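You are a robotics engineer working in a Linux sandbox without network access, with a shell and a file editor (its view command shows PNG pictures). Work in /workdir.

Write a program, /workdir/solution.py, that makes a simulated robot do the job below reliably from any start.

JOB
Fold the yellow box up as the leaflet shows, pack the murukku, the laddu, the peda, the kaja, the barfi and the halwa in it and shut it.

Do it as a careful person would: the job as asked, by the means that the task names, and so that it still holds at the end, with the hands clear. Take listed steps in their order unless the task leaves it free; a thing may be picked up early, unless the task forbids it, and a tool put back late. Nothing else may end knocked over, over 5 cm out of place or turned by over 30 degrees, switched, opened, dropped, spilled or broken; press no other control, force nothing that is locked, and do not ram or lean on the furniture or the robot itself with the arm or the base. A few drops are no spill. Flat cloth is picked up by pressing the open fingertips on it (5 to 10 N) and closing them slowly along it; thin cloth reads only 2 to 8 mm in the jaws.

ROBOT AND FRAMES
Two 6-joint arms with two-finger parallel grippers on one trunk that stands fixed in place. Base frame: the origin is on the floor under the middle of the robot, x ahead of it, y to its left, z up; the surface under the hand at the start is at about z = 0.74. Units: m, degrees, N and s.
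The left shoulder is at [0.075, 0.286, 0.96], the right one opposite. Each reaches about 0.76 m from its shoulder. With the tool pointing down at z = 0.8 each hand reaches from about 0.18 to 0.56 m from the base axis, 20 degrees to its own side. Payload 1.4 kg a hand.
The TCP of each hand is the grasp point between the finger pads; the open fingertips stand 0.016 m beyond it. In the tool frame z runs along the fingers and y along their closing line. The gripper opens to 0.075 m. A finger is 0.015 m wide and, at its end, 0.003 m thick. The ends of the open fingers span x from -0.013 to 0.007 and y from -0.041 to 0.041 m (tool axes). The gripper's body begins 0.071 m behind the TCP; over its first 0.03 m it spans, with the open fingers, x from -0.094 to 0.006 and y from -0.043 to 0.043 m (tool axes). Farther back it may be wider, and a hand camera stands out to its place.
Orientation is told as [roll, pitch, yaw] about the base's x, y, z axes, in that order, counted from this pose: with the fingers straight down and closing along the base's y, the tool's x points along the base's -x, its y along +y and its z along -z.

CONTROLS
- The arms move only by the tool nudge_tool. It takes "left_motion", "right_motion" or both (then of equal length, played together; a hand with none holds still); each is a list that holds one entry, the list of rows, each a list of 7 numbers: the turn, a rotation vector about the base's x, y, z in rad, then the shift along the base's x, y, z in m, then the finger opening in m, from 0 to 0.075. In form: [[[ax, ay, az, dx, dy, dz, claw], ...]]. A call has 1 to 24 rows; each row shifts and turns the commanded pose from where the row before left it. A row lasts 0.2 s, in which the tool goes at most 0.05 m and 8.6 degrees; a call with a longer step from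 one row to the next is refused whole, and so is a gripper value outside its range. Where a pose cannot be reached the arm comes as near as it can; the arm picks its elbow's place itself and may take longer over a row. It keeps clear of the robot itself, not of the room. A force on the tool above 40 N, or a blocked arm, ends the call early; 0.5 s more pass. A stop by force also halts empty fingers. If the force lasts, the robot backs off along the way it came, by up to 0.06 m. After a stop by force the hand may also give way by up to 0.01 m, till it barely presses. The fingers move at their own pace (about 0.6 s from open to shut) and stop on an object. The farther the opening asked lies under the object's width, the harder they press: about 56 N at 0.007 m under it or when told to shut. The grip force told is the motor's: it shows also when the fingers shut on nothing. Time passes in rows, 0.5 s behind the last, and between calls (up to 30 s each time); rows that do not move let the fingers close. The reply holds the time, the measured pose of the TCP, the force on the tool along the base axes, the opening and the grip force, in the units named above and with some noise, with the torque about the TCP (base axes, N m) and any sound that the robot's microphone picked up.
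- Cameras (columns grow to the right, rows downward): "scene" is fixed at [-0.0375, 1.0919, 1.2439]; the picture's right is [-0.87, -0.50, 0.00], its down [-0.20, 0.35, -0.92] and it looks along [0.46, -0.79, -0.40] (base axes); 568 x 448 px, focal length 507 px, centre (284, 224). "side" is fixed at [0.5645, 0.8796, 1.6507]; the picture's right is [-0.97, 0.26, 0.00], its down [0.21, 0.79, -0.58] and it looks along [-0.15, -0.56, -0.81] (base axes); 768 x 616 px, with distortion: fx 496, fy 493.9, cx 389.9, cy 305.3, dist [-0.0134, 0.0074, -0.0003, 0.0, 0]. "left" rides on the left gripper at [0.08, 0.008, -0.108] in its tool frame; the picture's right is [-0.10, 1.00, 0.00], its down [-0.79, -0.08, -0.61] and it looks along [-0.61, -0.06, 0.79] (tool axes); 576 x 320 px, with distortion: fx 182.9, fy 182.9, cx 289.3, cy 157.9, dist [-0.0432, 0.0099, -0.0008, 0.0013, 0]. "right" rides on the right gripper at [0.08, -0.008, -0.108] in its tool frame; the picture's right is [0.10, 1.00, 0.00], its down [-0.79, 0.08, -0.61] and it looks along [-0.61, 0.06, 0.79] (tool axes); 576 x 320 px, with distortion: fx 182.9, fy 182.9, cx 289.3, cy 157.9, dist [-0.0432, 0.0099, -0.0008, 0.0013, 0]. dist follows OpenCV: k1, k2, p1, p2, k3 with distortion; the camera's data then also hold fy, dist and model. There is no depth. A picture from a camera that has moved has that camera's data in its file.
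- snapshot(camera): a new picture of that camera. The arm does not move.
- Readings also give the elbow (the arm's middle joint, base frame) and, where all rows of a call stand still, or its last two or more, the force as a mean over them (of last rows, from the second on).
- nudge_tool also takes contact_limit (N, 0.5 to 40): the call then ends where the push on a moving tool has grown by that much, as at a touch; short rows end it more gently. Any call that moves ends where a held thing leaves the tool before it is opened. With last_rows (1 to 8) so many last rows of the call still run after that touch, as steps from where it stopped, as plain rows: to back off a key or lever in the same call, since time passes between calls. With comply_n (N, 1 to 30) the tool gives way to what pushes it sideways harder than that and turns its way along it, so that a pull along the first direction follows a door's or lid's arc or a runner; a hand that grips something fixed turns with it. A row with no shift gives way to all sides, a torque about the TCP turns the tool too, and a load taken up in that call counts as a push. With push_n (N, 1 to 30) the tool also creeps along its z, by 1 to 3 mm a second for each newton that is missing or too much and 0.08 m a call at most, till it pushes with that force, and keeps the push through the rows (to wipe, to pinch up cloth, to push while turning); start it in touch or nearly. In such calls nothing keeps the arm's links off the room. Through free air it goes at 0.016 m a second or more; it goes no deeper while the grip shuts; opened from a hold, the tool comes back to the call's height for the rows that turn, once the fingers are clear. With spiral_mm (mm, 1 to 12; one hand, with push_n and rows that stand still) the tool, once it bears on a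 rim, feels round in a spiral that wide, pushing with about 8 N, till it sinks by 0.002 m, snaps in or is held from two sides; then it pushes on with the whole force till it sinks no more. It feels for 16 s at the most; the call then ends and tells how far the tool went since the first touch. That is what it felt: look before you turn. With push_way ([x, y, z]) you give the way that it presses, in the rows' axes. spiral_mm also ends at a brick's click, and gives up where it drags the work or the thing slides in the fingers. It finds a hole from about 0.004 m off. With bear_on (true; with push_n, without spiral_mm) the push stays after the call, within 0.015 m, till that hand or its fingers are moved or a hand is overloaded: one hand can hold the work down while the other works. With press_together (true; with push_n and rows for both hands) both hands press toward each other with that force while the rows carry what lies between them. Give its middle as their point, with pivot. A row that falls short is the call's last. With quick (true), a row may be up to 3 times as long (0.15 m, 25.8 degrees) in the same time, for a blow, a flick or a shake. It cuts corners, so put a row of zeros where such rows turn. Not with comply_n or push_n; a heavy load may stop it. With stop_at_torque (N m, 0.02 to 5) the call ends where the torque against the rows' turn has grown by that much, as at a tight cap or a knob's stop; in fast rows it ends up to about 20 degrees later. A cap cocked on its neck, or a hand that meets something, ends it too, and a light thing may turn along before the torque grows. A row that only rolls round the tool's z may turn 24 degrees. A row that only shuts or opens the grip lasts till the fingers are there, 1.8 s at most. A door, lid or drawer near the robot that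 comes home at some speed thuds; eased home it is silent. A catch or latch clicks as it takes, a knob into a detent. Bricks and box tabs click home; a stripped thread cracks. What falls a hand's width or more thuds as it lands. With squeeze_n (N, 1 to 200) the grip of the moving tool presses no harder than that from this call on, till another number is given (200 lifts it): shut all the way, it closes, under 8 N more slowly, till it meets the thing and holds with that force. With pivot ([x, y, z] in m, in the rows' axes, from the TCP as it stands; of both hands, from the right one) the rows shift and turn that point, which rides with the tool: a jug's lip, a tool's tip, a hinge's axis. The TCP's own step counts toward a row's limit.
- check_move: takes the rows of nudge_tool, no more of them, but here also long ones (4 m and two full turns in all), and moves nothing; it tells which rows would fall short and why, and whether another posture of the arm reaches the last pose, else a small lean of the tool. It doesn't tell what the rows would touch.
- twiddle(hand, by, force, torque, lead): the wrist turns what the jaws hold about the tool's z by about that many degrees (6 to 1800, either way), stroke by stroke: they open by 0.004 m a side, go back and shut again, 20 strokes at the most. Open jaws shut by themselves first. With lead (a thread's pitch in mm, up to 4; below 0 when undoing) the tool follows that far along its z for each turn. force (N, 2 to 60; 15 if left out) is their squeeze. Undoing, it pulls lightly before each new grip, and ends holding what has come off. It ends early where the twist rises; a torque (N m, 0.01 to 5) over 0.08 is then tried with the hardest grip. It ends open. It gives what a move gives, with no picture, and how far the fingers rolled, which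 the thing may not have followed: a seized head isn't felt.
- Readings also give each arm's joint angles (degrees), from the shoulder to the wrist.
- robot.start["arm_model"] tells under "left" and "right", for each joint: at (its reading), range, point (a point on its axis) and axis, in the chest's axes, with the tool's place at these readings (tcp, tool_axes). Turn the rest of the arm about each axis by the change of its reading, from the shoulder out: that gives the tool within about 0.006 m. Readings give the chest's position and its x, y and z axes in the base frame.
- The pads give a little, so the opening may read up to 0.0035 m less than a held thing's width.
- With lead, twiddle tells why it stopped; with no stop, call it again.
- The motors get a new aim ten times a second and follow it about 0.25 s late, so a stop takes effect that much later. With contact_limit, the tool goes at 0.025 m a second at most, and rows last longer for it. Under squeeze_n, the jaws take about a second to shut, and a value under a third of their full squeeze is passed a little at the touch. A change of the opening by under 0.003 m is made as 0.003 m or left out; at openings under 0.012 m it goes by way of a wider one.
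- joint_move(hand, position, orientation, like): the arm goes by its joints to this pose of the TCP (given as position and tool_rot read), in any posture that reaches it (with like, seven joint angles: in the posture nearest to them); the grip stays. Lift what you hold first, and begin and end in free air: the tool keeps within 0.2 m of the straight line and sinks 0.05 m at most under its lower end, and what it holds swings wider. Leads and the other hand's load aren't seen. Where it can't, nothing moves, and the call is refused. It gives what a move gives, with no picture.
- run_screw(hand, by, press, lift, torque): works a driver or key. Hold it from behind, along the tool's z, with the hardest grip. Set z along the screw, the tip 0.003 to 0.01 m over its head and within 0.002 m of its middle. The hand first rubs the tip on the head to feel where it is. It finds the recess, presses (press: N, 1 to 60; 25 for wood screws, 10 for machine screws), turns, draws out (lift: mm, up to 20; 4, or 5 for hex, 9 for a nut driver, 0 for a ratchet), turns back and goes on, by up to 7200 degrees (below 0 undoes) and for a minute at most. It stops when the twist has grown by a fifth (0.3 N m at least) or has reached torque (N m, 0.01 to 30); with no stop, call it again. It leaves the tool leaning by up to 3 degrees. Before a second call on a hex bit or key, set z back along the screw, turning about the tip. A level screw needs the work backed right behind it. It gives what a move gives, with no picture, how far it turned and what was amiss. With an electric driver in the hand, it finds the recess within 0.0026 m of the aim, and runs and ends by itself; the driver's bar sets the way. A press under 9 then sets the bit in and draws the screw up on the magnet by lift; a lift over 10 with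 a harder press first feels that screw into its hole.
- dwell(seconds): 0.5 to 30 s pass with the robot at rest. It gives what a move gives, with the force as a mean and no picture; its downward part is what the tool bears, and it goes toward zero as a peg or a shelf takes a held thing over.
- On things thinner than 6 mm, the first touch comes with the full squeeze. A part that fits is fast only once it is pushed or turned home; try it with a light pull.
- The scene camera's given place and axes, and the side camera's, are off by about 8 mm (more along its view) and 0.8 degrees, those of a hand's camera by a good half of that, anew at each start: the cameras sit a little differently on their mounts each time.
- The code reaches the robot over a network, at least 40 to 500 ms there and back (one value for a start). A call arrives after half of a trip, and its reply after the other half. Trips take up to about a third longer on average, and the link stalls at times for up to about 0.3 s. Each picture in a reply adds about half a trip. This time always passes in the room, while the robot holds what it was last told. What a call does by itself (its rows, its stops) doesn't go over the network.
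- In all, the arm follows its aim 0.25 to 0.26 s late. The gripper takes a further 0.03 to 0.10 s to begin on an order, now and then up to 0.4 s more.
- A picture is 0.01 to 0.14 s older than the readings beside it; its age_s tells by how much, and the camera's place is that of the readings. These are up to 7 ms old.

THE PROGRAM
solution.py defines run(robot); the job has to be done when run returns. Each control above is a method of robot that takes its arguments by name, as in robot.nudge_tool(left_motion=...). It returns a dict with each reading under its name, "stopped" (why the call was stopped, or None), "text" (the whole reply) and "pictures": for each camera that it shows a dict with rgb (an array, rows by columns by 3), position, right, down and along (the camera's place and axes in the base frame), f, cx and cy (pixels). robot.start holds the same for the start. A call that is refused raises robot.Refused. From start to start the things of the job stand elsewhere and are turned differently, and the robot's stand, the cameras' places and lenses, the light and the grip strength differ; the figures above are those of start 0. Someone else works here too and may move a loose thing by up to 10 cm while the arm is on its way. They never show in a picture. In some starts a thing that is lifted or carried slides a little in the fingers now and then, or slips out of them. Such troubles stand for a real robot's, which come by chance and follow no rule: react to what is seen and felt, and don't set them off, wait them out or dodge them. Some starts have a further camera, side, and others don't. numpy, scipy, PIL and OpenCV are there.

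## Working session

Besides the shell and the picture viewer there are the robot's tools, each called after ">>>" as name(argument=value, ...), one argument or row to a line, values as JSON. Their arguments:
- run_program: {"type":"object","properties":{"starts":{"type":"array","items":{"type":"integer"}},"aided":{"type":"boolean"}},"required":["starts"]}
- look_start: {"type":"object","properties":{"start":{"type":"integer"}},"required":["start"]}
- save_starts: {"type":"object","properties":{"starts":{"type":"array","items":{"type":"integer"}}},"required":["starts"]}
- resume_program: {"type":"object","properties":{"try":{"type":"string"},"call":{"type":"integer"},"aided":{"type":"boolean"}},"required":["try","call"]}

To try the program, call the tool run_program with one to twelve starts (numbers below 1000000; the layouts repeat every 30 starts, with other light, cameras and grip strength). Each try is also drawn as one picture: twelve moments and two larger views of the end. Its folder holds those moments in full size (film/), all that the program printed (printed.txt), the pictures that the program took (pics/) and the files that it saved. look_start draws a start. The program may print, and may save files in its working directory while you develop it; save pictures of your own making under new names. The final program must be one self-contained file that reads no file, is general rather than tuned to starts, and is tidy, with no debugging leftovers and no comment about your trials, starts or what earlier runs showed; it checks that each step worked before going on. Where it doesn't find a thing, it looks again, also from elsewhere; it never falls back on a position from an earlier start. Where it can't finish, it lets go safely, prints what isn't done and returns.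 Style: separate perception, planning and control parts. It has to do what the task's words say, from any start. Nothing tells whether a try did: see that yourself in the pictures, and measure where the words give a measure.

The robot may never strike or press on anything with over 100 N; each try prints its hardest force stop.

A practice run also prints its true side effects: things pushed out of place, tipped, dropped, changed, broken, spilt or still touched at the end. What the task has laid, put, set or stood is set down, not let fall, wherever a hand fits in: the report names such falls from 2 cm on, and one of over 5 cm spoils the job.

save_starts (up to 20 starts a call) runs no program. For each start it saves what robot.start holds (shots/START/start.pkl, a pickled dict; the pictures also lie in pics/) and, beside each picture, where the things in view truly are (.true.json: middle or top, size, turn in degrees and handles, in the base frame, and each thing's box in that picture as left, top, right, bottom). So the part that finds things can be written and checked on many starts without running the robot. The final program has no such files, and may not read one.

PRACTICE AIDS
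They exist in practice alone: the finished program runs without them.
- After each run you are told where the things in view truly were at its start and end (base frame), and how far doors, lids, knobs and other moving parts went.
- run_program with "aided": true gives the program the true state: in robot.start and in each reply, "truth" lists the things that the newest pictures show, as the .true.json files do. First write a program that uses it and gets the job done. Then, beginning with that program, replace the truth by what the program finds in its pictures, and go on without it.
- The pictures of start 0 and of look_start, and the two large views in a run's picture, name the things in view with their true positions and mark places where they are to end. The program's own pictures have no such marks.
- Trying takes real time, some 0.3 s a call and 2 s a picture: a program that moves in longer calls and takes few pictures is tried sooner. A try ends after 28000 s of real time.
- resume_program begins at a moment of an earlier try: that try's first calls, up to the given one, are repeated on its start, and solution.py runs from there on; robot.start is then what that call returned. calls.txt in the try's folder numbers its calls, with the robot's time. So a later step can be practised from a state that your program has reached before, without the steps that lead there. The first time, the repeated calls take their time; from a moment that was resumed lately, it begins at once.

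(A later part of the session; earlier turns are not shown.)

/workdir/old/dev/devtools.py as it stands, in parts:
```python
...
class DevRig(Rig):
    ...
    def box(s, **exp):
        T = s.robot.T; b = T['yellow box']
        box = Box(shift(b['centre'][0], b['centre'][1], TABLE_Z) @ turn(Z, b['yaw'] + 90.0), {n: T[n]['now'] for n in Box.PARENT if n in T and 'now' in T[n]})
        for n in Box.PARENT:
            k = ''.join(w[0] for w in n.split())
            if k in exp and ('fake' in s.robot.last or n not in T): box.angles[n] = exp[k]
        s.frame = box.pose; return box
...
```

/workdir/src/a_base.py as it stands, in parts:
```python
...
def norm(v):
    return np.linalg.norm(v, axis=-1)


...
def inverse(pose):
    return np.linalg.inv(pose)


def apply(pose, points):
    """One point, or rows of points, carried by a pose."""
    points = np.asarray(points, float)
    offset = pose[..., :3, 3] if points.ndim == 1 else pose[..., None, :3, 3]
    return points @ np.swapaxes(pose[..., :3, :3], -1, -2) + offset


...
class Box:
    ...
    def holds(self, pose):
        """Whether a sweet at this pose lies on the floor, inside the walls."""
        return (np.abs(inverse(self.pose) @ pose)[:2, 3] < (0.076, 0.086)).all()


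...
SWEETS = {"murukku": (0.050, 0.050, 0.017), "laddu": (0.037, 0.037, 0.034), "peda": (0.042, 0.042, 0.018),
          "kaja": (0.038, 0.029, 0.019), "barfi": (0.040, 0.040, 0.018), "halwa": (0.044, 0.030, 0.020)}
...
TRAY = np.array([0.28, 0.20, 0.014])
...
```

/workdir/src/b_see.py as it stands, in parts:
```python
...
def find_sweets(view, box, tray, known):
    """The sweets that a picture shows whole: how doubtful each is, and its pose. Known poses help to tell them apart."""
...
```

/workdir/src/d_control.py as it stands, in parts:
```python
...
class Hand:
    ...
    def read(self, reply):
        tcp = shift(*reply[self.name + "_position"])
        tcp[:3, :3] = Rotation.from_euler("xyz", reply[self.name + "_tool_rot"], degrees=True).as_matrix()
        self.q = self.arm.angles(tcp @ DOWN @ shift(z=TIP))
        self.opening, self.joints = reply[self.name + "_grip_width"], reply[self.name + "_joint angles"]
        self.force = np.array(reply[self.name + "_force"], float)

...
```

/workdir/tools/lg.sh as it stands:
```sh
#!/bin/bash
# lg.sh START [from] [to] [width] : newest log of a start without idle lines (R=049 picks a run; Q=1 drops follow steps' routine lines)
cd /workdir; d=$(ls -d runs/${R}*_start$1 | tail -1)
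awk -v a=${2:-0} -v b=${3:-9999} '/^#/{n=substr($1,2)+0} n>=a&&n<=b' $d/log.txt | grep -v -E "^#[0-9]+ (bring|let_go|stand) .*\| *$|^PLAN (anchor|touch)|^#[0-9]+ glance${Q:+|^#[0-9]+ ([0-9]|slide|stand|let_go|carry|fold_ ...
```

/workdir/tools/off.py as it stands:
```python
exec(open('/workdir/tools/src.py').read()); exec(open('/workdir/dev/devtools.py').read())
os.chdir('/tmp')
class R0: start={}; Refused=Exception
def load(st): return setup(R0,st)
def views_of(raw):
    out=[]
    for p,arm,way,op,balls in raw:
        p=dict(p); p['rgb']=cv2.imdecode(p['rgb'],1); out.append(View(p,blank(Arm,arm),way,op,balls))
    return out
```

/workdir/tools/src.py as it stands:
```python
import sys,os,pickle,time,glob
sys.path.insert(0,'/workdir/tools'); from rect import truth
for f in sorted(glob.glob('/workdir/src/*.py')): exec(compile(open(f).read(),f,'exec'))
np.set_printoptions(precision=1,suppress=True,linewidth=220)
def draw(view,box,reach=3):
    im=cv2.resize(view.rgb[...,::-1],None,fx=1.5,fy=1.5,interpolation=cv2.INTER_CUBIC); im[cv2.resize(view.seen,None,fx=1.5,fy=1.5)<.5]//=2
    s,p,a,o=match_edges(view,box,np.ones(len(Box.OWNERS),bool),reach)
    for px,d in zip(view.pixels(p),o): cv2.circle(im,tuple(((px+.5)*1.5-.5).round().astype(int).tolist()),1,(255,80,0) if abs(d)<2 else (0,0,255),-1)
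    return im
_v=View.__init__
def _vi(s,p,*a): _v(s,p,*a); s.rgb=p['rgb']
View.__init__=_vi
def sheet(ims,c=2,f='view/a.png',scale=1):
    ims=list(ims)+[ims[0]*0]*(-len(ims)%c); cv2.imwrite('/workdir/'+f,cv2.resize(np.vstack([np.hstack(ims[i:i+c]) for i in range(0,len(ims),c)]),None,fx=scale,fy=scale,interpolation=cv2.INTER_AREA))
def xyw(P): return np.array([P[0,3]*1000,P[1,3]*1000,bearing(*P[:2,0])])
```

View /workdir/view/a.png

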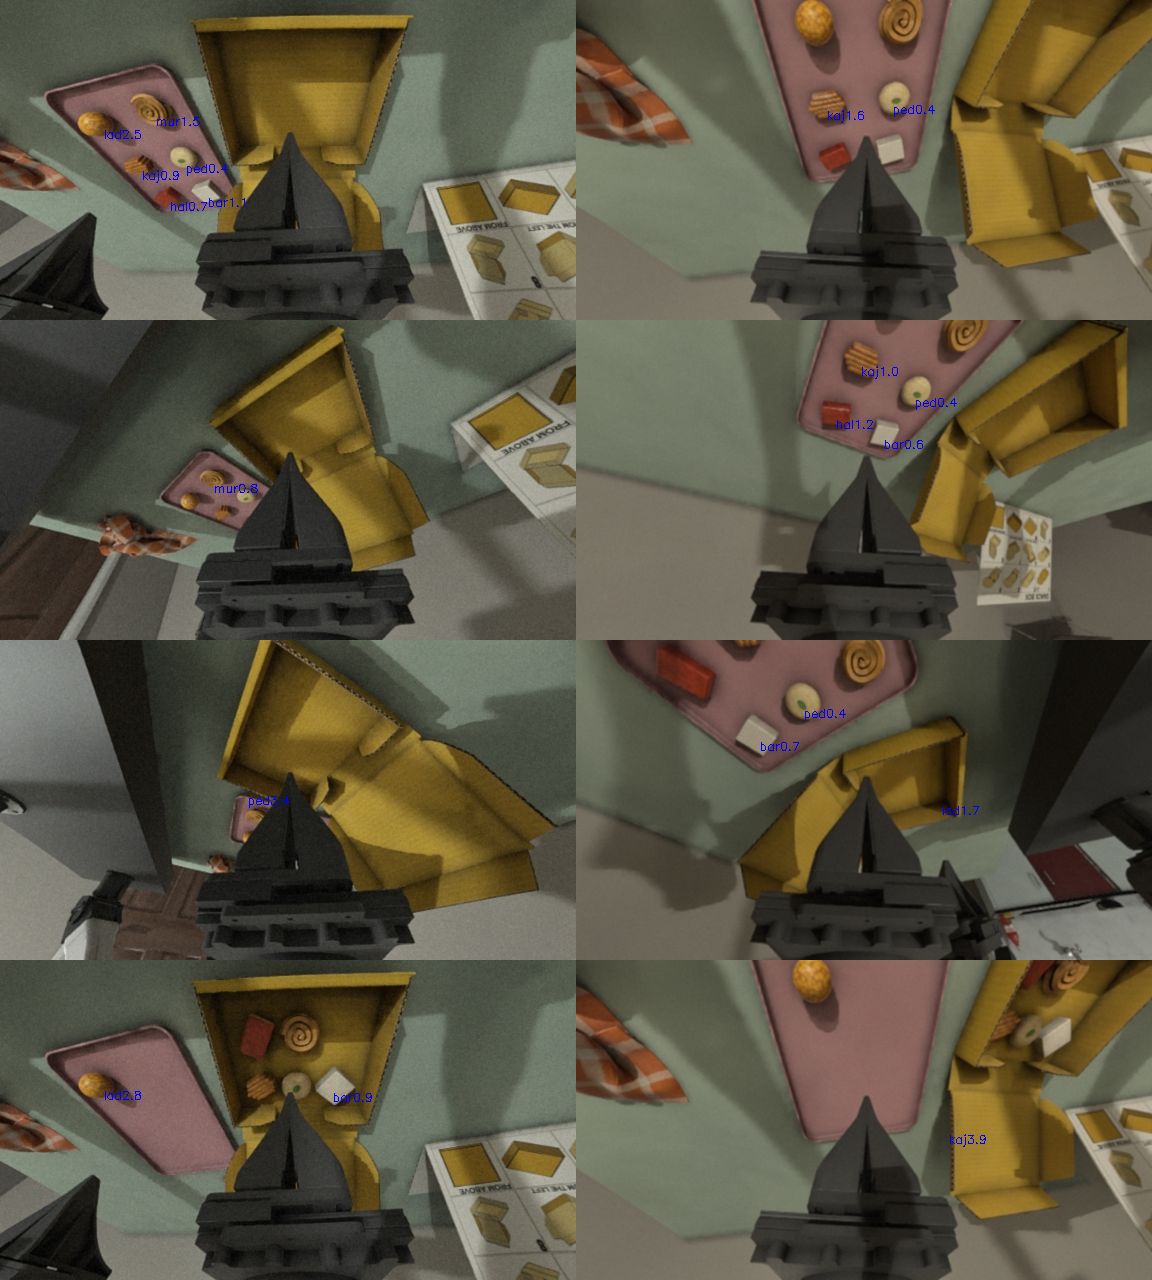

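```bash
cd /workdir; cat src/c_steps.py
```

```text
# A push on a flap: the poses, the way of the push, the force that goes with it besides, and the openings.
Stroke = collections.namedtuple("Stroke", "poses ways forces grips")

FRONT = ("front wall", "wall top", "inner wall")
FRONT_EARS = ("left front ear", "right front ear")
HOLD, PIN = 15.0, 18.0      # N with which one hand holds the floor down, and against a hard push
SIDE_KEYS = [0, 0, 0, 0, 14, 35, 60, 90, 115, 140]      # the angles of a side at which the hands' room is checked
# Keys of the front wall's way up and over the ears; see front_stroke.
ROLL = [(85, 8, 7, 1, 1, 0, 0, 0), (90, 14, 13, 1, 1.5, 0, 0, 0), (90, 50, 13, 1, 2, 0, 0.04, 0), (88, 78, 13, 0.5, 0, 2, 0.06, 0),
        (88, 90, 30, 0.5, 0, 2, 0.048, 0), (89, 90, 57, 0, 0, 2, 0.033, 0)]
# Once the wall top is creased it no longer takes the front wall along, so the near finger has to push that upright.
ROLL_CREASED = [(70, 76, 26, 0, 0.5, 0.5, 0.064, 18), (88, 72, 22, -2.5, 0, 1, 0.042, 18), (88, 90, 30, -2, 0, 2, 0.042, 4), ROLL[-1]]
BITE = np.r_[0.064, 0.064, 0.026, np.zeros(7), 0.026, 0.026]                # the openings along the path of a bite
# The tuck flap's way in: the angles of lid and flap, mm from the flap's hinge, the share of the lean, N ahead and N down.
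TUCK = np.array([(48, 49, 25, 1.0, 0.0, 0.0), (58, 54, 25, 1.0, 0.0, 0.0), (67, 64, 25, 1.0, 0.0, 1.0), (68, 90, 25, 1.0, 2.5, 1.0),
                 (69, 116, 25, 1.0, 4.5, 1.0), (73, 116, 25, 1.0, 4.0, 4.0), (77, 112, 23, 0.95, 3.0, 5.0),
                 (81, 104, 12, 0.35, 1.5, 5.5), (87, 45, 2, 0.0, 0.0, 6.0), (90, 0, 5, -0.1, 0.0, 7.0)])
SLOTS = np.array([(u, v) for u in (-0.028, 0.042) for v in (-0.054, 0.0, 0.054)])   # places for sweets in the box


def sprung(angle):
    """The angle to which a hinge springs back from a fold."""
    return 0.6 * (angle - 12.0)


def rocking(box, name, along):
    """Shut fingers that stand on the table lift a flat side's edge with one corner and turn the other one, below it, to it."""
    side = side_of(name)
    axes = box.pose @ leaning(np.array([0.0, 17.0, 17.0]), -side * np.array([1.0, 1.0, 4.0]), -side * np.array([8.0, 8.0, -6.0]))
    return placed(axes, apply(box.frame(name, 0.0), [0.0555, -side * along, -CARD / 2]) + bulge(axes, -Z) * Z)


def side_stroke(box, name, axes, first, last):
    """Shut fingers press against a side's free edge and take it from one angle to another."""
    angles = np.arange(first, last + 0.5)
    flap, depth = box.frame(name, angles), np.interp(first, (4, 17, 45, 60), (0.003, 0.015, 0.015, 0.009))
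    points = (apply(flap, [0.0515, 0.0, -CARD / 2]) + (inverse(box.pose) @ axes)[..., 0, 3:] * box.pose[:3, 0]
              - depth * np.where(angles[:, None] < 90, Z, flap[:, :3, 0]))
    inward = np.interp(angles, (10, 25, 50, 80, 100), (13.0, 10.5, 4.0, 2.0, 0.5))
    ways = flap[:, :3, 2] * np.minimum(1.0, (angles - first) / (12 + 0.6 * first))[:, None]
    poses = placed(axes, points + 0.004 * box.frame(name, 0.0)[:3, 0] + bulge(axes, -Z) * Z)
    return Stroke(poses, ways, -inward[:, None] * flap[:, :3, 0], 0.0 * angles)


def ear_angles(box, name, last):
    return np.r_[np.arange(box.angles[name] - 16.0, last - 2.0, 4.0), last]


def ear_stroke(box, name, axes, angles):
    """Shut fingers sweep an ear round, low down at first."""
    flap = box.frame(name, angles)
    ways, heights = flap[:, :3, 2], np.interp(angles, (5, 100), (0.009, 0.026)) * np.sign(flap[0, 2, 1])
    points = (flap @ shift(np.interp(angles, (40, 90), (0.053, 0.044)), heights, -CARD / 2))[:, :3, 3]
    poses = placed(axes, points - np.maximum(bulge(axes, ways), bulge(axes, ways, 0.022)) * ways * [1, 1, 0])
    return Stroke(poses, ways, 0.0 * ways, 0.0 * angles)


def jam_risk(box, name, poses, angles):
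    """An ear jams if the fingers bear on its top edge early on, which tips the side in, or close to its hinge."""
    heights = (poses[..., 2, 3] - TABLE_Z - 0.052) / poses[..., 2, 2]
    corners = apply(inverse(box.frame(name, angles)) @ poses, finger_corners(heights))
    lead, angles = bearing(corners[..., 0], corners[..., 2] + CARD / 2), angles[:, None]
    risks = np.clip(0.5 + lead / 8.0, 0.0, 1.0) * np.maximum(3.4 - norm(corners[..., ::2]) / 0.01, 0.0) * np.interp(angles, (100, 140), (1.0, 0.2))
    return (risks + 3.0 * (lead > -1.0) * (np.abs(angles - 20.0) < 20.0)).max((-2, -1))


def front_stroke(box, axes, keys, depth):
    """The far finger takes the inner wall's free edge along.

    Each key holds the angles of the front wall, the wall top and the inner wall, the force along the card,
    the shares of the push that go across the card and straight down, the opening and the hand's lean.
    """
    totals = np.array(keys)[:, :3].sum(1)
    angles = np.arange(totals[0], totals[-1] + 0.5)
    *folds, inward, normal, down, grips, lean = (np.interp(angles, totals, column) for column in zip(*keys))
    flap = box.folded(dict(zip(FRONT, folds))).frame("inner wall")
    across, tilt = (inverse(box.pose) @ axes)[..., 1, 3:], box.pose @ turn(-Y, lean)
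    axes = tilt @ inverse(box.pose) @ axes
    points = (apply(flap, [0.05, 0.0, -CARD / 2]) + 0.003 * (np.abs(across) > 0.036) * flap[:, :3, 0] + across * box.pose[:3, 1]
              - depth * np.where(angles[:, None] < 90, Z, flap[:, :3, 0])
              - (grips / 2 + np.interp(angles, (170, 190), (0.004, 0.0)))[:, None] * tilt[:, :3, 0])
    return Stroke(placed(axes, points + bulge(axes, -Z) * Z), normal[:, None] * flap[:, :3, 2] - down[:, None] * Z,
                  -inward[:, None] * flap[:, :3, 0], grips)


def front_keys(box):
    """The keys of the front wall's whole way from where it stands."""
    wall, top, inner = (box.angles[name] for name in FRONT)
    if top > 35.0:
        inner = min(inner, 160.0 - wall - top)
        return [(wall, top, inner, 0, 0, 0, 0, 0), (wall + 5, top + 5, inner, 0, 1, 0, 0, 0)] + ROLL_CREASED
    flat = wall + top + inner < 60.0
    keys = [(wall, top, inner, 7 * flat, 0, 0, 0, 0), (wall + 20, top + 7, inner + 7, 4 * flat, 1, 0, 0, 0)]
    return keys + [key for key in ROLL if sum(key[:3]) > sum(keys[1][:3]) + 5.0 and key[1] > top]


def front_pinches(box):
    """Poses of jaws that hold the finished front wall from above."""
    spots = [(r, t) for r in (0.027, 0.033) for t in np.linspace(-0.072, 0.072, 13)]
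    return box.frame("front wall", 90.0) @ shift(z=0.0034) @ pinch_poses(spots, 180.0 + np.arange(-56, 57, 7))


def lid_course(box, totals):
    """How the back wall and the lid share these angles when they are first lifted."""
    lid = np.interp(totals, (30.0, 101.0, 140.0), (7.0, 10.0, 49.0))
    return box.folded({"back wall": totals - lid, "lid": lid})


def lid_stroke(box, axes, side, totals):
    """Shut fingers that reach under a wing take the lid through these angles."""
    lid = lid_course(box, totals).frame("lid")
    poses = placed(axes, apply(lid, [0.085, 0.135 * side, -0.008]) + 0.033 * axes[..., :3, 2])
    return Stroke(poses, lid[:, :3, 2], np.zeros((len(totals), 3)), 0.0 * totals)


def bites(box, name, spots, slants, last):
    """Paths on which wide jaws take a flap of the lid askew, shut on it, twist it and let it go, and their costs."""
    first, rest = box.angles[name], sprung(last)
    paths, costs, pinches = [], [], pinch_poses([(0.016, t) for t in spots], 180.0 + slants)
    pinches = pinches[pinches[:, 0, 0] + pinches[:, 0, 2] < -0.1]     # the fingers' slanted edges stay off the lid
    ends, askew = np.r_[1.0, np.zeros(10), 1.0], np.r_[np.ones(3), np.zeros(9)]
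    for skew in np.unique(np.maximum(np.array([25.0, 35.0, 45.0, 55.0]) - first, 0.0)):
        angles = np.r_[[first + skew] * 3, np.linspace(first + skew, last, 5), (last + rest) / 2, [rest] * 3]
        depth = 0.043 * (np.cos(np.radians(skew)) - 1.0)
        aside = (0.043 * np.sin(np.radians(skew)) + (0.016 + depth) * np.tan(np.radians(skew))) / 2
        paths.append(box.frame(name, angles) @ shift(depth * askew + 0.032 * ends, 0.0, -aside * askew) @ pinches[:, None] @ shift(z=-0.018 * ends))
        costs.append((skew / 70.0) ** 2 + 0.5 * (1.0 + pinches[:, 0, 2]))
    return np.concatenate(paths), np.concatenate(costs)


def wing_stroke(box, side, first, last):
    """Shut fingers press a wing in and go down with the lid, their lean changing from the first to the last.

    They tow the box a little, which pulls the back wall upright. Gives the stroke and the box as it goes.
    """
    wing, inward = ("left" if side > 0 else "right") + " wing", -side * box.pose[:3, 1]
    totals = np.linspace(box.angles["back wall"] + box.angles["lid"], 160.0, 16)[[0, 0, 0, *range(16)]]
    shares = [(totals[0], box.angles["lid"])] + [key for key in ((95.0, 33.0), (131.0, 41.0), (181.0, 90.0)) if key[0] > totals[0] + 10.0]
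    lid = np.interp(totals, *zip(*shares))
    course = box.folded({"back wall": totals - lid, "lid": lid, "left wing": 100.0, "right wing": 100.0})
    drive = (-np.outer(np.interp(totals, (57.0, 95.0, 131.0), (0.0, 1.2, 1.4)), Z)
             - np.outer(np.interp(totals, (57.0, 85.0, 131.0), (0.0, 0.35, 0.1)), box.pose[:3, 0]))
    share = np.r_[0.0, 0.0, 0.5, np.ones(16)]
    axes = box.pose @ leaning(first + (last - first) * np.interp(totals, (57.0, 130.0), (0.0, 1.0)),
                              -side * np.interp(totals, (50.0, 85.0, 130.0), (8.0, 17.0, 22.0)))
    flap = course.frame(wing, box.angles[wing] * (1.0 - share) + 100.0 * share)
    gap = np.interp(totals, (98.0, 124.0), (0.004, -0.0005)) + np.r_[0.018, np.zeros(18)]
    tow = np.interp(totals, (85.0, 150.0), (0.0, 0.014))
    points = (apply(flap, [0.043, -side * 0.105, -CARD / 2]) - np.outer(gap, inward) - np.outer(tow - tow[0], box.pose[:3, 0])
              - 0.019 * np.where(share[:, None] > 0.0, flap[:, :3, 0], course.frame("lid")[:, :3, 2]))
    return Stroke(placed(axes, points), share[:, None] * inward, drive, 0.0 * share), course


def tuck_stroke(box, ahead, left, yaw, across):
    """The near finger pushes the tuck flap in; then the hand turns upright, so that the far one pushes the lid down."""
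    lid, tuck, reach, lean, push, press = TUCK.T
    flap = box.folded({"back wall": 90.0, "lid": lid, "tuck flap": tuck}).frame("tuck flap")
    axes = box.pose @ leaning(ahead * lean, left, yaw)
    points = (flap @ shift(reach / 1000, across, -CARD / 2))[..., :3, 3] - 0.018 * np.sign(yaw)[..., None] * axes[..., :3, 1]
    return Stroke(placed(axes, points), None, np.outer(push, box.pose[:3, 0]) - np.outer(press, Z), np.full(len(lid), 0.036))


def sweet_blocks(sweets, without=()):
    return [Block(pose, np.multiply(SWEETS[name], [-0.45, -0.45, 0.0]), np.multiply(SWEETS[name], [0.45, 0.45, 1.0]))
            for name, pose in sweets.items() if name not in without]


def free_spots(packed):
    """The places in the box that the packed sweets leave free, moved aside where one of them lies in the way."""
    taken = np.reshape([pose[:2, 3] for pose in packed.values()], (-1, 2))
    spots = np.delete(SLOTS, linear_sum_assignment(cdist(taken, SLOTS))[1], 0)
    for _ in range(30):
        apart = spots[:, None] - np.r_[spots, taken]
        spots = spots + 0.4 * (unit(apart) * np.maximum(0.052 - norm(apart), 0.0)[..., None]).sum(1)
        spots = np.clip(spots, (-0.04, -0.06), (0.046, 0.06))
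    return np.c_[spots, np.full(len(spots), CARD)]


def transfers(hand, name, pose, spots, blocks):
    """Options to take a sweet to one of the spots, with the number of the spot for each."""
    length, width, height = SWEETS[name]
    radial, *onward = (bearing(*(point[:2] - hand.arm.points[0, :2])) for point in [pose[:3, 3], *spots])
    own = bearing(*pose[:2, 0])
    heading, ahead, left = grid(radial + np.arange(-60, 61, 20) if name in ROUND else own + np.arange(0, 360, 90),
                                (0, 12, 22, 30, 37, 44, 51), (-30, -20, -10, 0, 10, 20, 30))
    axes = turn(Z, heading) @ leaning(ahead, left)
    depths = np.minimum((height / 2 - 0.003 - bulge(axes, -Z) - (width / 2 + 0.004) * np.abs(axes[:, 2, 1:2])) / -axes[:, 2, 2:3], 0.01)
    grasps = placed(axes, apply(pose, [0.0, 0.0, height / 2]) + depths * axes[:, :3, 2])
    costs = ahead / 150 + np.abs(left) / 15 + 1.5 * (name == "kaja") * (np.abs(wrap(heading - own, 180.0)) > 45.0)
    takes = Options(hand, shift(z=np.array([0.08, 0.03, 0.0])) @ grasps[:, None], costs, blocks, min(length + 0.026, WIDE), keep=24)
    take, spot, spin = (column.astype(int) for column in grid(range(24), range(len(spots)), range(-60, 61, 20)))
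    take, spot, spin = (column[take < len(takes.scores)] for column in (take, spot, spin))
    moves = shift(*spots[spot].T) @ turn(Z, np.array(onward)[spot] - radial + spin) @ shift(*-pose[:3, 3])
    puts = Options(hand, moves[:, None] @ takes.paths[take], np.abs(spin) / 400 - takes.scores[take], blocks, length + 0.01, keep=len(take))
    puts.paths = np.concatenate([takes.paths[take[puts.numbers]], puts.paths], 1)
    return puts, spot[puts.numbers]


def correction(name, planned, found):
    """The small move from a sweet's planned pose to where a close look has found it."""
    if found is not None:
        spin = 0.0 if name in ROUND else wrap(turn_between(planned, found[1])[2], 90.0 if name == "barfi" else 180.0)
        if norm((found[1] - planned)[:3, 3]) < 0.012 and abs(spin) < 25.0:
            return placed(turn(Z, spin / 2) @ planned, found[1][:3, 3]) @ inverse(planned)
    raise Failure(f"the {name} is not where it was")


def first_plan(poses, planning):
    """The first of these poses of the box for which a plan is found, and that plan."""
    for pose in poses:
        with contextlib.suppress(Failure):
            return pose, planning(pose)
    raise Failure("the hands have no room, wherever the box lies")


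class Planner:
    """Chooses the hands and their paths for each step. A plan holds the working hand first, then the helping one."""

    def __init__(self, hands):
        self.hands = hands
        self.pairs = [hands, hands[::-1]]
        self.fixed, self.tray, self.tray_edge = [], [], None

    def furnish(self, tray=None, leaflet=None):
        """Take note of where the tray and the leaflet are."""
        if tray is not None:
            self.tray = [Block(tray, TRAY * [-0.51, -0.51, 0.0], TRAY * [0.51, 0.51, 1.0]), Block(tray, [-0.115, -0.07, 0.0], [0.115, 0.075, 0.04])]
            self.tray_edge = apply(tray, TRAY * [[-0.5, 0.5, 0.0], [0.5, 0.5, 0.0]])[:, 1].max()
        if leaflet is not None:
            self.fixed = [Block(np.eye(4), [leaflet[0] - 0.01, leaflet[1] - 0.005, 0.7], [1.0, 1.2, 1.02])]

    def blocks(self, box=None, without=()):
        return self.fixed + self.tray + (panel_blocks(box, without) if box else [])

    def places(self, box, x, reluctance):
        """Poses for the box about this far ahead and just clear of the tray, best first. Its own pose is among them."""
        def gaps(poses):
            shape = Box(poses, box.angles if box.angles["left side"] > 60.0 else {})
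            balls = np.pad(shape.edges(slice(None, None, 3))[0], ((0, 0), (0, 0), (0, 1)))
            beside = np.where(balls[..., 2] < TABLE_Z + 0.045, balls[..., 1] - self.tray_edge, 1.0)
            return np.min([beside] + [block.gaps(balls) for block in self.fixed], (0, 2))

        ys, rated = np.arange(0.0, 0.4, 0.004), []
        for ahead, yaw in itertools.product((0.0, -0.015, 0.015, -0.03, 0.03), (0.0, -10.0, 10.0)):
            poses = shift(x + ahead, ys, TABLE_Z) @ turn(Z, yaw)
            rated += list(poses[gaps(poses) > 0.026][:13:6])
        rated += [box.pose] * bool(gaps(box.pose[None])[0] > 0.0)
        return sorted(rated, key=lambda pose: abs(pose[0, 3] - x) / 0.015 + abs(pose[1, 3]) / 0.03 + abs(bearing(*pose[:2, 0])) / 7.0
                      - reluctance * (pose is box.pose) + 4.0 * self.hands[0].variety * DICE.random())[:24]

    def views(self, box, targets, wish):
        """Poses from which the cameras see their targets. The wish gives the left hand's lean, yaw and distance."""
        ahead, left, yaw, distance = grid(*(value + step * np.arange(-2, 3) for value, step in zip(wish, (10, 10, 20))),
                                          wish[3] * np.array([1.0, 1.2, 1.4]))
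        costs = ((ahead - wish[0]) ** 2 + (left - wish[1]) ** 2 + (yaw - wish[2]) ** 2 / 4) / 600 + 2.0 * distance / wish[3]
        options = []
        for hand, target in zip(self.hands, targets):
            sight = hand.arm.eye[:3, 3] + np.outer(distance, unit([-0.36, 0.0, 1.0]))
            poses = shift(*target) @ leaning(ahead, hand.side * left, hand.side * yaw) @ shift(*-sight.T)
            options.append(Options(hand, np.stack([poses, shift(z=-0.03) @ poses], 1), costs, self.blocks(box)))
        return {hand: path[0] for hand, path in best_pair([options, options[::-1]], "look").items()}

    def move(self, box, target):
        return self.carry(box, target) if box.braced() else self.slide(box, target)

    def slide(self, box, target):
        """Both hands stand on the flat card and slide it."""
        options = []
        for hand in self.hands:
            spots = [(u, 0.05) for u in (-0.06, -0.02, 0.02, 0.06)]
            if box.angles[hand.name + " side"] < 3.0:
                spots = [(-0.12, 0.075), (-0.04, 0.12), (0.02, 0.12)]
            poses, costs = press_poses(box.pose, np.array(spots) * [1, hand.side])
            costs += 3.0 * np.abs(apply(inverse(box.pose), poses[:, :3, 3])[:, 0] - 0.02)
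            free = Options(hand, poses[:, None], costs, self.blocks(box), keep=500)
            paths = np.concatenate([free.paths, target @ inverse(box.pose) @ free.paths], 1)
            options.append(Options(hand, paths, 1.0 - free.scores, self.blocks()))
        return best_pair([options, options[::-1]], "slide the box")

    def carry(self, box, target):
        """Both hands come in from the sides, take the box between them and go out again at the target."""
        options, move = [], target @ inverse(box.pose)
        ahead, left, yaw = grid((0, 12, 24, 34, 42), (8, 16, 24), (-60, -30, 0, 30, 60))
        for hand in self.hands:
            inward = -hand.side * box.pose[:3, 1]
            axes = box.pose @ leaning(ahead, -hand.side * left, yaw)
            touch = placed(axes, apply(box.pose, [0.0, hand.side * 0.098, 0.036]) - bulge(axes, inward) * inward)
            aside = shift(*(-0.022 * inward)) @ touch
            options.append(Options(hand, np.stack([aside, touch, move @ touch, move @ aside], 1), 1.0 + axes[:, 2, 2], self.blocks()))
        return best_pair([options], "move the box")

    def with_hold(self, box, stroke, costs, force, touched, spots, swept=()):
        """Options for one hand to make one of the stroke's paths and for the other to hold the floor down on one of the spots."""
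        holds, awkward = press_poses(box.pose, spots)
        return [(Options(worker, stroke.poses, costs, self.blocks(box, touched), stroke.grips, force),
                 Options(helper, holds[:, None], awkward, [*self.blocks(box), *swept], force=-HOLD * Z)) for worker, helper in self.pairs]

    def raise_side(self, box, name):
        side, ahead, choices = side_of(name), np.arange(0.0, 31.0, 5.0), []
        for along in (-0.015, -0.05):
            stroke = side_stroke(box, name, (box.pose @ shift(along) @ leaning(ahead, -2.0 * side))[:, None], 0.0, 140.0)
            stroke = Stroke(stroke.poses[:, SIDE_KEYS], *(part[SIDE_KEYS] for part in stroke[1:]))
            stroke.poses[:, 1:4] = rocking(box, name, along)
            stroke.poses[:, 0] = shift(*(0.007 * side * box.pose[:3, 1])) @ stroke.poses[:, 1]
            spots = [(along + offset, -side * 0.025) for offset in (-0.025, 0.0, 0.025)]
            choices += self.with_hold(box, stroke, ahead / 60 - 8.0 * along, 6.0 * stroke.ways + stroke.forces, (name,), spots)
        return best_pair(choices, "raise the " + name)

    def fold_ear(self, box, name, last):
        """The fingers lean outward and turn along with the ear by some share of its angle."""
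        side, angles = side_of(name), ear_angles(box, name, last)
        ahead, left, yaw, share = (column[:, None] for column in grid((0, 12, 24, 34), range(6, 31, 6), range(-150, 151, 25), (0.0, 0.3, 0.6)))
        axes = box.pose @ leaning(ahead, -side * left, yaw - share * box.frame(name)[2, 1] * np.clip(angles - 60.0, -60.0, 60.0))
        stroke = ear_stroke(box, name, axes, angles)
        costs = 3.0 * (1.0 + axes[:, 0, 2, 2]) + jam_risk(box, name, stroke.poses, angles)
        spots = [(u, -side * v) for u in (-0.06, -0.02, 0.02, 0.06) for v in (0.02, 0.05)]
        return best_pair(self.with_hold(box, stroke, costs, 2.0 * stroke.ways, (name, Box.PARENT[name]), spots), "fold the " + name)

    def tip_over(self, box):
        """One hand takes the box by a front ear and tips it over the front wall's hinge."""
        hinge, options = box.frame("front wall", 0.0), []
        moves = hinge @ turn(Y, np.linspace(0.0, 50.0, 11)) @ inverse(hinge)
        pinches = np.concatenate([box.frame(hand.name + " front ear") @ pinch_poses(
            [(r, -hand.side * 0.017) for r in (0.03, 0.044)], hand.side * 90 + np.arange(-45, 46, 15)) for hand in self.hands])
        for hand in self.hands:
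            free = Options(hand, pinches[:, None] @ shift(z=np.array([0.0, -0.06])), np.zeros(len(pinches)), self.blocks(box), 0.034)
            costs = 0.5 * (3.0 + free.paths[:, 0, 2, 2]) - free.scores
            options.append(Options(hand, moves @ free.paths[:, :1], costs, self.blocks(), force=-6.0 * Z))
        return best_one(options, "tip the box")

    def roll_front(self, box):
        left, yaw, across = grid((-8, -4, 0, 4, 8), (-90, 90), (-0.054, -0.024, 0.0, 0.024, 0.054))
        axes = (box.pose @ shift(y=across) @ leaning(2.0, left, yaw))[:, None]
        stroke = front_stroke(box, axes, [(0,) * 8] + ROLL, 0.0)
        stroke.poses[:, 0, :3, 3] -= 0.012 * box.pose[:3, 0]
        stroke.poses[:, 200:, 2, 3] += 0.012
        spots = [(u, v) for u in (0.005, 0.025, 0.045) for v in (-0.055, -0.04, -0.025, -0.01, 0.01, 0.025, 0.04, 0.055)]
        swept = [panel_block(box.folded({"front wall": 90.0, "wall top": top}), "inner wall").grown(0.006) for top in range(-15, 106, 15)]
        return best_pair(self.with_hold(box, stroke, np.abs(left) / 12 + np.abs(across), 3.5 * stroke.ways + stroke.forces,
                                        FRONT + FRONT_EARS, spots, swept + side_blocks(box, 0.004)), "roll the front wall")

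    def lift_lid(self, box, target):
        """One hand draws the box to the target by its front wall and tilts it; the other reaches under a wing."""
        moved, choices = box.at(target), []
        ahead, left, yaw = grid((0, 8, 16, 24, 32), (45, 55, 65, 75), (-20, 0, 20))
        totals = np.r_[23.0, np.linspace(23.0, 130.0, 9)]
        held = lid_course(box.at(np.array([box.pose, target, tilted(target, 17.0)])), np.array([7.0, 128.0, 7.0]))
        pinches = front_pinches(box)
        for worker, helper in self.pairs:
            axes = target @ leaning(0.0, -worker.side * left) @ turn(-Y, ahead) @ turn(Z, yaw)
            stroke = lid_stroke(moved, axes[:, None], worker.side, totals)
            stroke.poses[:, 0] = stroke.poses[:, 0] @ shift(z=-0.06)
            blocks = self.blocks(lid_course(moved, np.maximum(totals, 31.0)), (worker.name + " wing", "lid"))
            choices.append((Options(worker, stroke.poses, (ahead + 75 - left) / 70, blocks, 0.0, 2.0 * stroke.ways),
                            Options(helper, held.pose @ inverse(box.pose) @ pinches[:, None], 0.5 * (1.0 + pinches[:, 2, 2]),
                                    self.blocks(held, FRONT + FRONT_EARS) + side_blocks(held, 0.004), 0.04)))
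        return best_pair(choices, "lift the lid")

    def crease_wings(self, box):
        """Both wings are bitten at once, so that neither hand turns the box."""
        options = []
        for hand in self.hands:
            name = hand.name + " wing"
            paths, costs = bites(box, name, -hand.side * np.array([0.08, 0.1, 0.12]), -hand.side * np.arange(-40, 51, 10), 108.0)
            options.append(Options(hand, paths, costs, self.blocks(box, (name, "lid")), BITE))
        return best_pair([options], "crease the wings")

    def crease_tuck(self, box):
        """One hand bites the tuck flap while the other holds the front wall."""
        paths, costs = bites(box, "tuck flap", (-0.04, 0.0, 0.04), np.arange(-60, 61, 15), 122.0)
        pinches = front_pinches(box)
        return best_pair([(Options(worker, paths, costs, self.blocks(box, ("tuck flap", "lid")), BITE),
                           Options(helper, pinches[:, None] @ shift(z=np.array([-0.05, 0.0])), 0.5 * (1.0 + pinches[:, 2, 2]),
                                   self.blocks(box, FRONT + FRONT_EARS) + side_blocks(box, 0.004), 0.04))
                          for worker, helper in self.pairs], "crease the tuck flap")

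    def pack(self, box, loose, packed):
        """Share the free spots out among the loose sweets and give the plan for the first of them."""
        waiting, sweets = [name for name in SWEETS if name in loose], loose | {name: box.pose @ pose for name, pose in packed.items()}
        spots = apply(box.pose, free_spots(packed))
        scores, plans = np.full((len(waiting), len(spots)), -100.0), {}
        for (k, name), hand in itertools.product(enumerate(waiting), self.hands):
            options, numbers = transfers(hand, name, sweets[name], spots, self.fixed + panel_blocks(box) + sweet_blocks(sweets, waiting[:k + 1]))
            for spot, best in zip(*np.unique(numbers, return_index=True)):
                if options.scores[best] > scores[k, spot]:
                    scores[k, spot], plans[k, spot] = options.scores[best], {hand: options.paths[best]}
        spot = linear_sum_assignment(scores, maximize=True)[1][0]
        note('pack', waiting[0], spot, scores[linear_sum_assignment(scores, maximize=True)])  # DEV
        if (0, spot) not in plans:
            raise Failure("no hand has room to pack the " + waiting[0])
        return plans[0, spot]

    def lower_lid(self, box):
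        first, last = grid((12, 20, 28, 36), (4, 12, 20))
        options = []
        for hand in self.hands:
            stroke, course = wing_stroke(box, hand.side, first[:, None], last[:, None])
            blocks = self.blocks(course, (hand.name + " wing", hand.name + " side", "lid"))
            options.append(Options(hand, stroke.poses, 1.0 + stroke.poses[:, :, 2, 2].mean(1), blocks, 0.0, stroke.forces + 6.0 * stroke.ways))
        return best_pair([options], "lower the lid")

    def tuck_in(self, box):
        """One hand stands behind the box as a stop while the other tucks the flap in."""
        ahead, left, yaw, across = (column[:, None] for column in grid((25, 32), (-12, 0, 12), (-90, 90), (-0.04, 0.0, 0.04)))
        stroke = tuck_stroke(box, ahead, left, yaw, across)
        costs = (np.abs(left) / 60 + 3.0 * np.abs(across) + (32 - ahead) / 70)[:, 0]
        back = box.pose[:3, 0]
        axes = box.pose @ leaning(*grid((0, 8, 16), (-25, -12, 0, 12, 25), (-60, -30, 0, 30, 60)))
        stops = placed(axes, apply(box.pose, [0.089, 0.0, 0.03]) + np.maximum(bulge(axes, -back), bulge(axes, -back, 0.024)) * back)
        stops = np.stack([shift(*(0.012 * back)) @ stops, stops], 1)
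        return best_pair([(Options(worker, stroke.poses, costs, self.blocks(), stroke.grips, stroke.forces),
                           Options(helper, stops, 1.0 + axes[:, 2, 2], self.blocks())) for worker, helper in self.pairs], "tuck the flap in")

    def press_lid(self, box):
        """Both hands press on the shut lid's front corners, where the flap and the wings stiffen it."""
        options = []
        for hand in self.hands:
            poses, costs = press_poses(box.pose @ shift(z=0.05), [(-0.062, 0.06 * hand.side), (-0.05, 0.075 * hand.side)])
            options.append(Options(hand, poses[:, None], costs, self.blocks(), force=-7.0 * Z))
        return best_pair([options], "press the lid")
```

```bash
cd /workdir; mkdir -p old/ctx16 && cp src/*.py old/ctx16/; cat > /tmp/fp.py <<'E'
exec(open('/workdir/tools/off.py').read())
import pickle,sys,glob
for f in sorted(glob.glob('/workdir/runs/07[0-6]_*/sweets*.pkl')+glob.glob('/workdir/runs/06[5-9]_*/sweets*.pkl')):
    f=f[14:-4]
    try:
        raw,now,truth,gauge,tray,known=pickle.load(open('/workdir/runs/'+f+'.pkl','rb'))
        st=sorted([int(x[5:-4]) for x in os.listdir('/workdir/runs/'+f.split('/')[0]) if x.startswith('state')]); n=int(f[-4:])
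        job,rig=load(f.split('/')[0]+f'/state{max(s for s in st if s<=n)}.pkl')
        vs=views_of(raw)
    except Exception as e: print(f,'skip',e); continue
    for k,v in enumerate(vs):
        for nme,(d,p) in find_sweets(v,job.box,tray,known).items():
            on=(np.abs(inverse(tray)@p)[:2,3]<TRAY[:2]/2).all()
            ds={m:norm(apply(gauge,now[m]['centre'])[:2]-p[:2,3]) for m in SWEETS if m in now}
            m=min(ds,key=ds.get) if ds else None
            if m is None or m!=nme or ds[m]>0.015: print(f,k,nme,round(d,1),'tray' if on else 'box' if job.box.holds(p) else 'table',m,round(ds[m]*1000) if m else '', 'hidden' if nme not in now else '')
E
python3 /tmp/fp.py
```

```text
066_start12/sweets0486 0 peda 4.0 table peda 98 
066_start12/sweets0489 1 laddu 2.9 box murukku 88 
066_start13/sweets0436 0 kaja 3.9 box murukku 313 
066_start13/sweets0472 0 laddu 3.9 box laddu 23 
066_start13/sweets0475 1 laddu 2.6 box murukku 88 
066_start15/sweets0721 0 laddu 3.1 box murukku 146 
066_start3/sweets0379 0 laddu 3.1 box murukku 179 
066_start3/sweets0382 1 laddu 2.4 box murukku 344 
066_start7/sweets0504 0 peda 3.8 table murukku 78 
067_start15/sweets0467 0 laddu 3.2 box murukku 158 
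067_start15/sweets0470 1 laddu 1.7 box murukku 321 
067_start18/sweets0481 0 peda 3.8 table murukku 79 
067_start18/sweets0518 0 laddu 2.8 box laddu 105 
067_start19/sweets0468 0 kaja 3.7 table murukku 116 
067_start19/sweets0501 0 laddu 3.2 box murukku 135 
067_start19/sweets0504 1 laddu 2.8 table peda 124 
067_start19/sweets0507 0 kaja 3.4 box laddu 129 
067_start19/sweets0507 0 laddu 3.3 box laddu 31 
067_start4/sweets0393 0 peda 3.1 table murukku 75 
070_start19/sweets0415 0 laddu 3.2 box murukku 116 
070_start19/sweets0418 0 laddu 3.3 box murukku 270 
070_start19/sweets0418 1 kaja 3.1 box murukku 221 
070_start19/sweets0418 1 laddu 3.5 box murukku 239 
070_start19/sweets0477 0 kaja 3.8 box murukku 45 
070_start19/sweets0477 0 laddu 3.5 box laddu 20 
070_start22/sweets0453 0 kaja 3.3 box murukku 340 
070_start22/sweets0453 1 laddu 1.9 box murukku 348 
070_start25/sweets0490 0 kaja 3.0 box laddu 11 
070_start25/sweets0490 0 laddu 3.0 box laddu 40 
070_start27/sweets0383 0 kaja 3.4 box murukku 291 
070_start27/sweets0383 1 laddu 1.8 box murukku 293 
076_start31/sweets0518 0 murukku 3.2 box kaja 13 
076_start35/sweets0403 0 laddu 3.8 box murukku 117 
076_start35/sweets0403 0 peda 3.3 table murukku 76 
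076_start35/sweets0406 0 kaja 3.7 box murukku 286 
076_start37/sweets0457 0 peda 3.1 table murukku 69 
076_start37/sweets0457 1 laddu 4.0 box murukku 268 
076_start40/sweets0414 0 peda 3.4 table murukku 78 
076_start40/sweets0414 1 laddu 1.7 box murukku 296 
076_start40/sweets0464 1 kaja 3.9 table kaja 184 
076_start50/sweets0508 1 laddu 2.6 box murukku 319 
076_start51/sweets0431 0 laddu 1.9 box murukku 124 
076_start56/sweets0384 1 laddu 2.4 table barfi 131 
```

```bash
cd /workdir; R=076 tools/lg.sh 48 104 175 200 | grep -v "bring\|glance" | head -70
```

```text
#104 LOOK 360/367 371,248,-1 e 0,0,0 rs=95(-1) rfe=-43(-1) rbe=-43(+0)
#104 DONE raise the right side t=180 real=216 cpu=18
PLAN raise the left side l0:0.88 r429:0.85 gap 24
#110 raise_side l -15,152,2 e 0,-4,-1 F 1,10,2 r -40,-25,6 e -1,2,4 F -1,-12,18 | ls=2
#111 13/32 t6.5 l -15,151,11 e -5,-72,9 F 0,1,-1 | 372,247,-2 ls=0 rs=95
#112 raise_side l -15,168,20 e -7,-6,-2 F -1,-1,-1 r -40,-25,6 e -3,11,1 F 1,4,12 | 372,249,-2
#116 LOOK 342/349 371,253,-2 e 0,0,0 ls=0(-0) lfe=1(+1) lbe=-0
PLAN raise the left side l0:0.85 r418:0.78 gap 41
#121 raise_side l -15,152,2 e 1,-4,-1 F 2,10,3 r -15,-25,6 e -6,1,1 F 0,-12,18 | ls=3
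#122 13/32 t6.5 l -15,151,11 e 3,-3,0 F -2,14,-3 | ls=10
#123 26/32 t6.5 l -15,147,22 e -12,-52,0 F 2,1,-1 | 372,256,-2 ls=0
#124 raise_side l -15,168,22 e -6,-4,-1 F -2,-1,1 r -15,-25,6 e -5,8,-1 F 0,3,8
#128 LOOK 341/345 371,260,-2 e 0,0,0 ls=0(+0) lfe=1(+1) lbe=-0
PLAN raise the left side l1:0.78 r419:0.76 gap 42
#133 raise_side l -15,152,2 e 1,-4,-1 F 1,10,3 r 10,-25,6 e -5,1,0 F 1,-8,18 | ls=2
#134 13/32 t6.5 l -15,151,11 e 6,-3,1 F -1,14,-2 | ls=11
#135 28/32 t6.3 l -15,147,23 e -13,-50,0 F 1,0,-1 | 372,262,-2 ls=0
#136 raise_side l -15,168,23 e -4,-4,0 F -2,-1,1 r 10,-25,6 e -4,8,-2 F 0,4,8
#141 LOOK 333/340 370,266,-2 e 0,0,0 ls=0(+0) lfe=1(+1) lbe=-0
PLAN raise the left side l2:0.67 r418:0.77 gap 41
#147 raise_side l -15,152,2 e 2,-4,-1 F 1,10,4 r -15,-25,6 e -5,1,1 F 1,-10,19 | 372,263,-2 ls=2
#148 13/32 t6.5 l -15,151,11 e 6,-2,1 F -1,15,-3 | 372,262,-2 ls=11
#149 27/32 t6.4 l -15,147,23 e -11,-51,-1 F 3,1,0 | 372,270,-2 ls=0
#150 raise_side l -15,168,23 e -3,-3,2 F -2,-2,1 r -15,-25,6 e -4,8,-1 F -1,2,9
#155 LOOK 296/316 371,274,-2 e 0,0,0 ls=1(+1) lfe=1(+1) lbe=-1
PLAN raise the left side l0:0.73 r454:0.75 gap 32
#161 raise_side l -15,152,2 e 7,-5,0 F 2,10,3 r -15,-25,7 e 2,0,3 F 0,-11,16
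#162 13/32 t6.5 l -15,151,11 e 6,-37,6 F 1,1,-1 | 372,272,-2
#163 raise_side l -15,168,17 e -4,-4,-1 F -1,-2,1 r -15,-25,7 e 1,5,1 F 0,0,10 | 371,275,-2
#168 LOOK 334/337 370,279,-2 e 0,0,0 ls=1(+1) lfe=1(+1) lbe=-1
PLAN raise the left side l0:0.42 r943:0.67 gap 46
#174 raise_side l -15,152,2 e 2,-27,-1 F 0,7,6 r -15,-25,8 e -28,38,4 F -1,-2,9 | 370,253,-3
#175 let_go l -15,152,42 e 6,0,2 F 0,-1,-1 r -15,-25,68 e -1,0,-3 F 0,0,-1 | 370,251,-3
```

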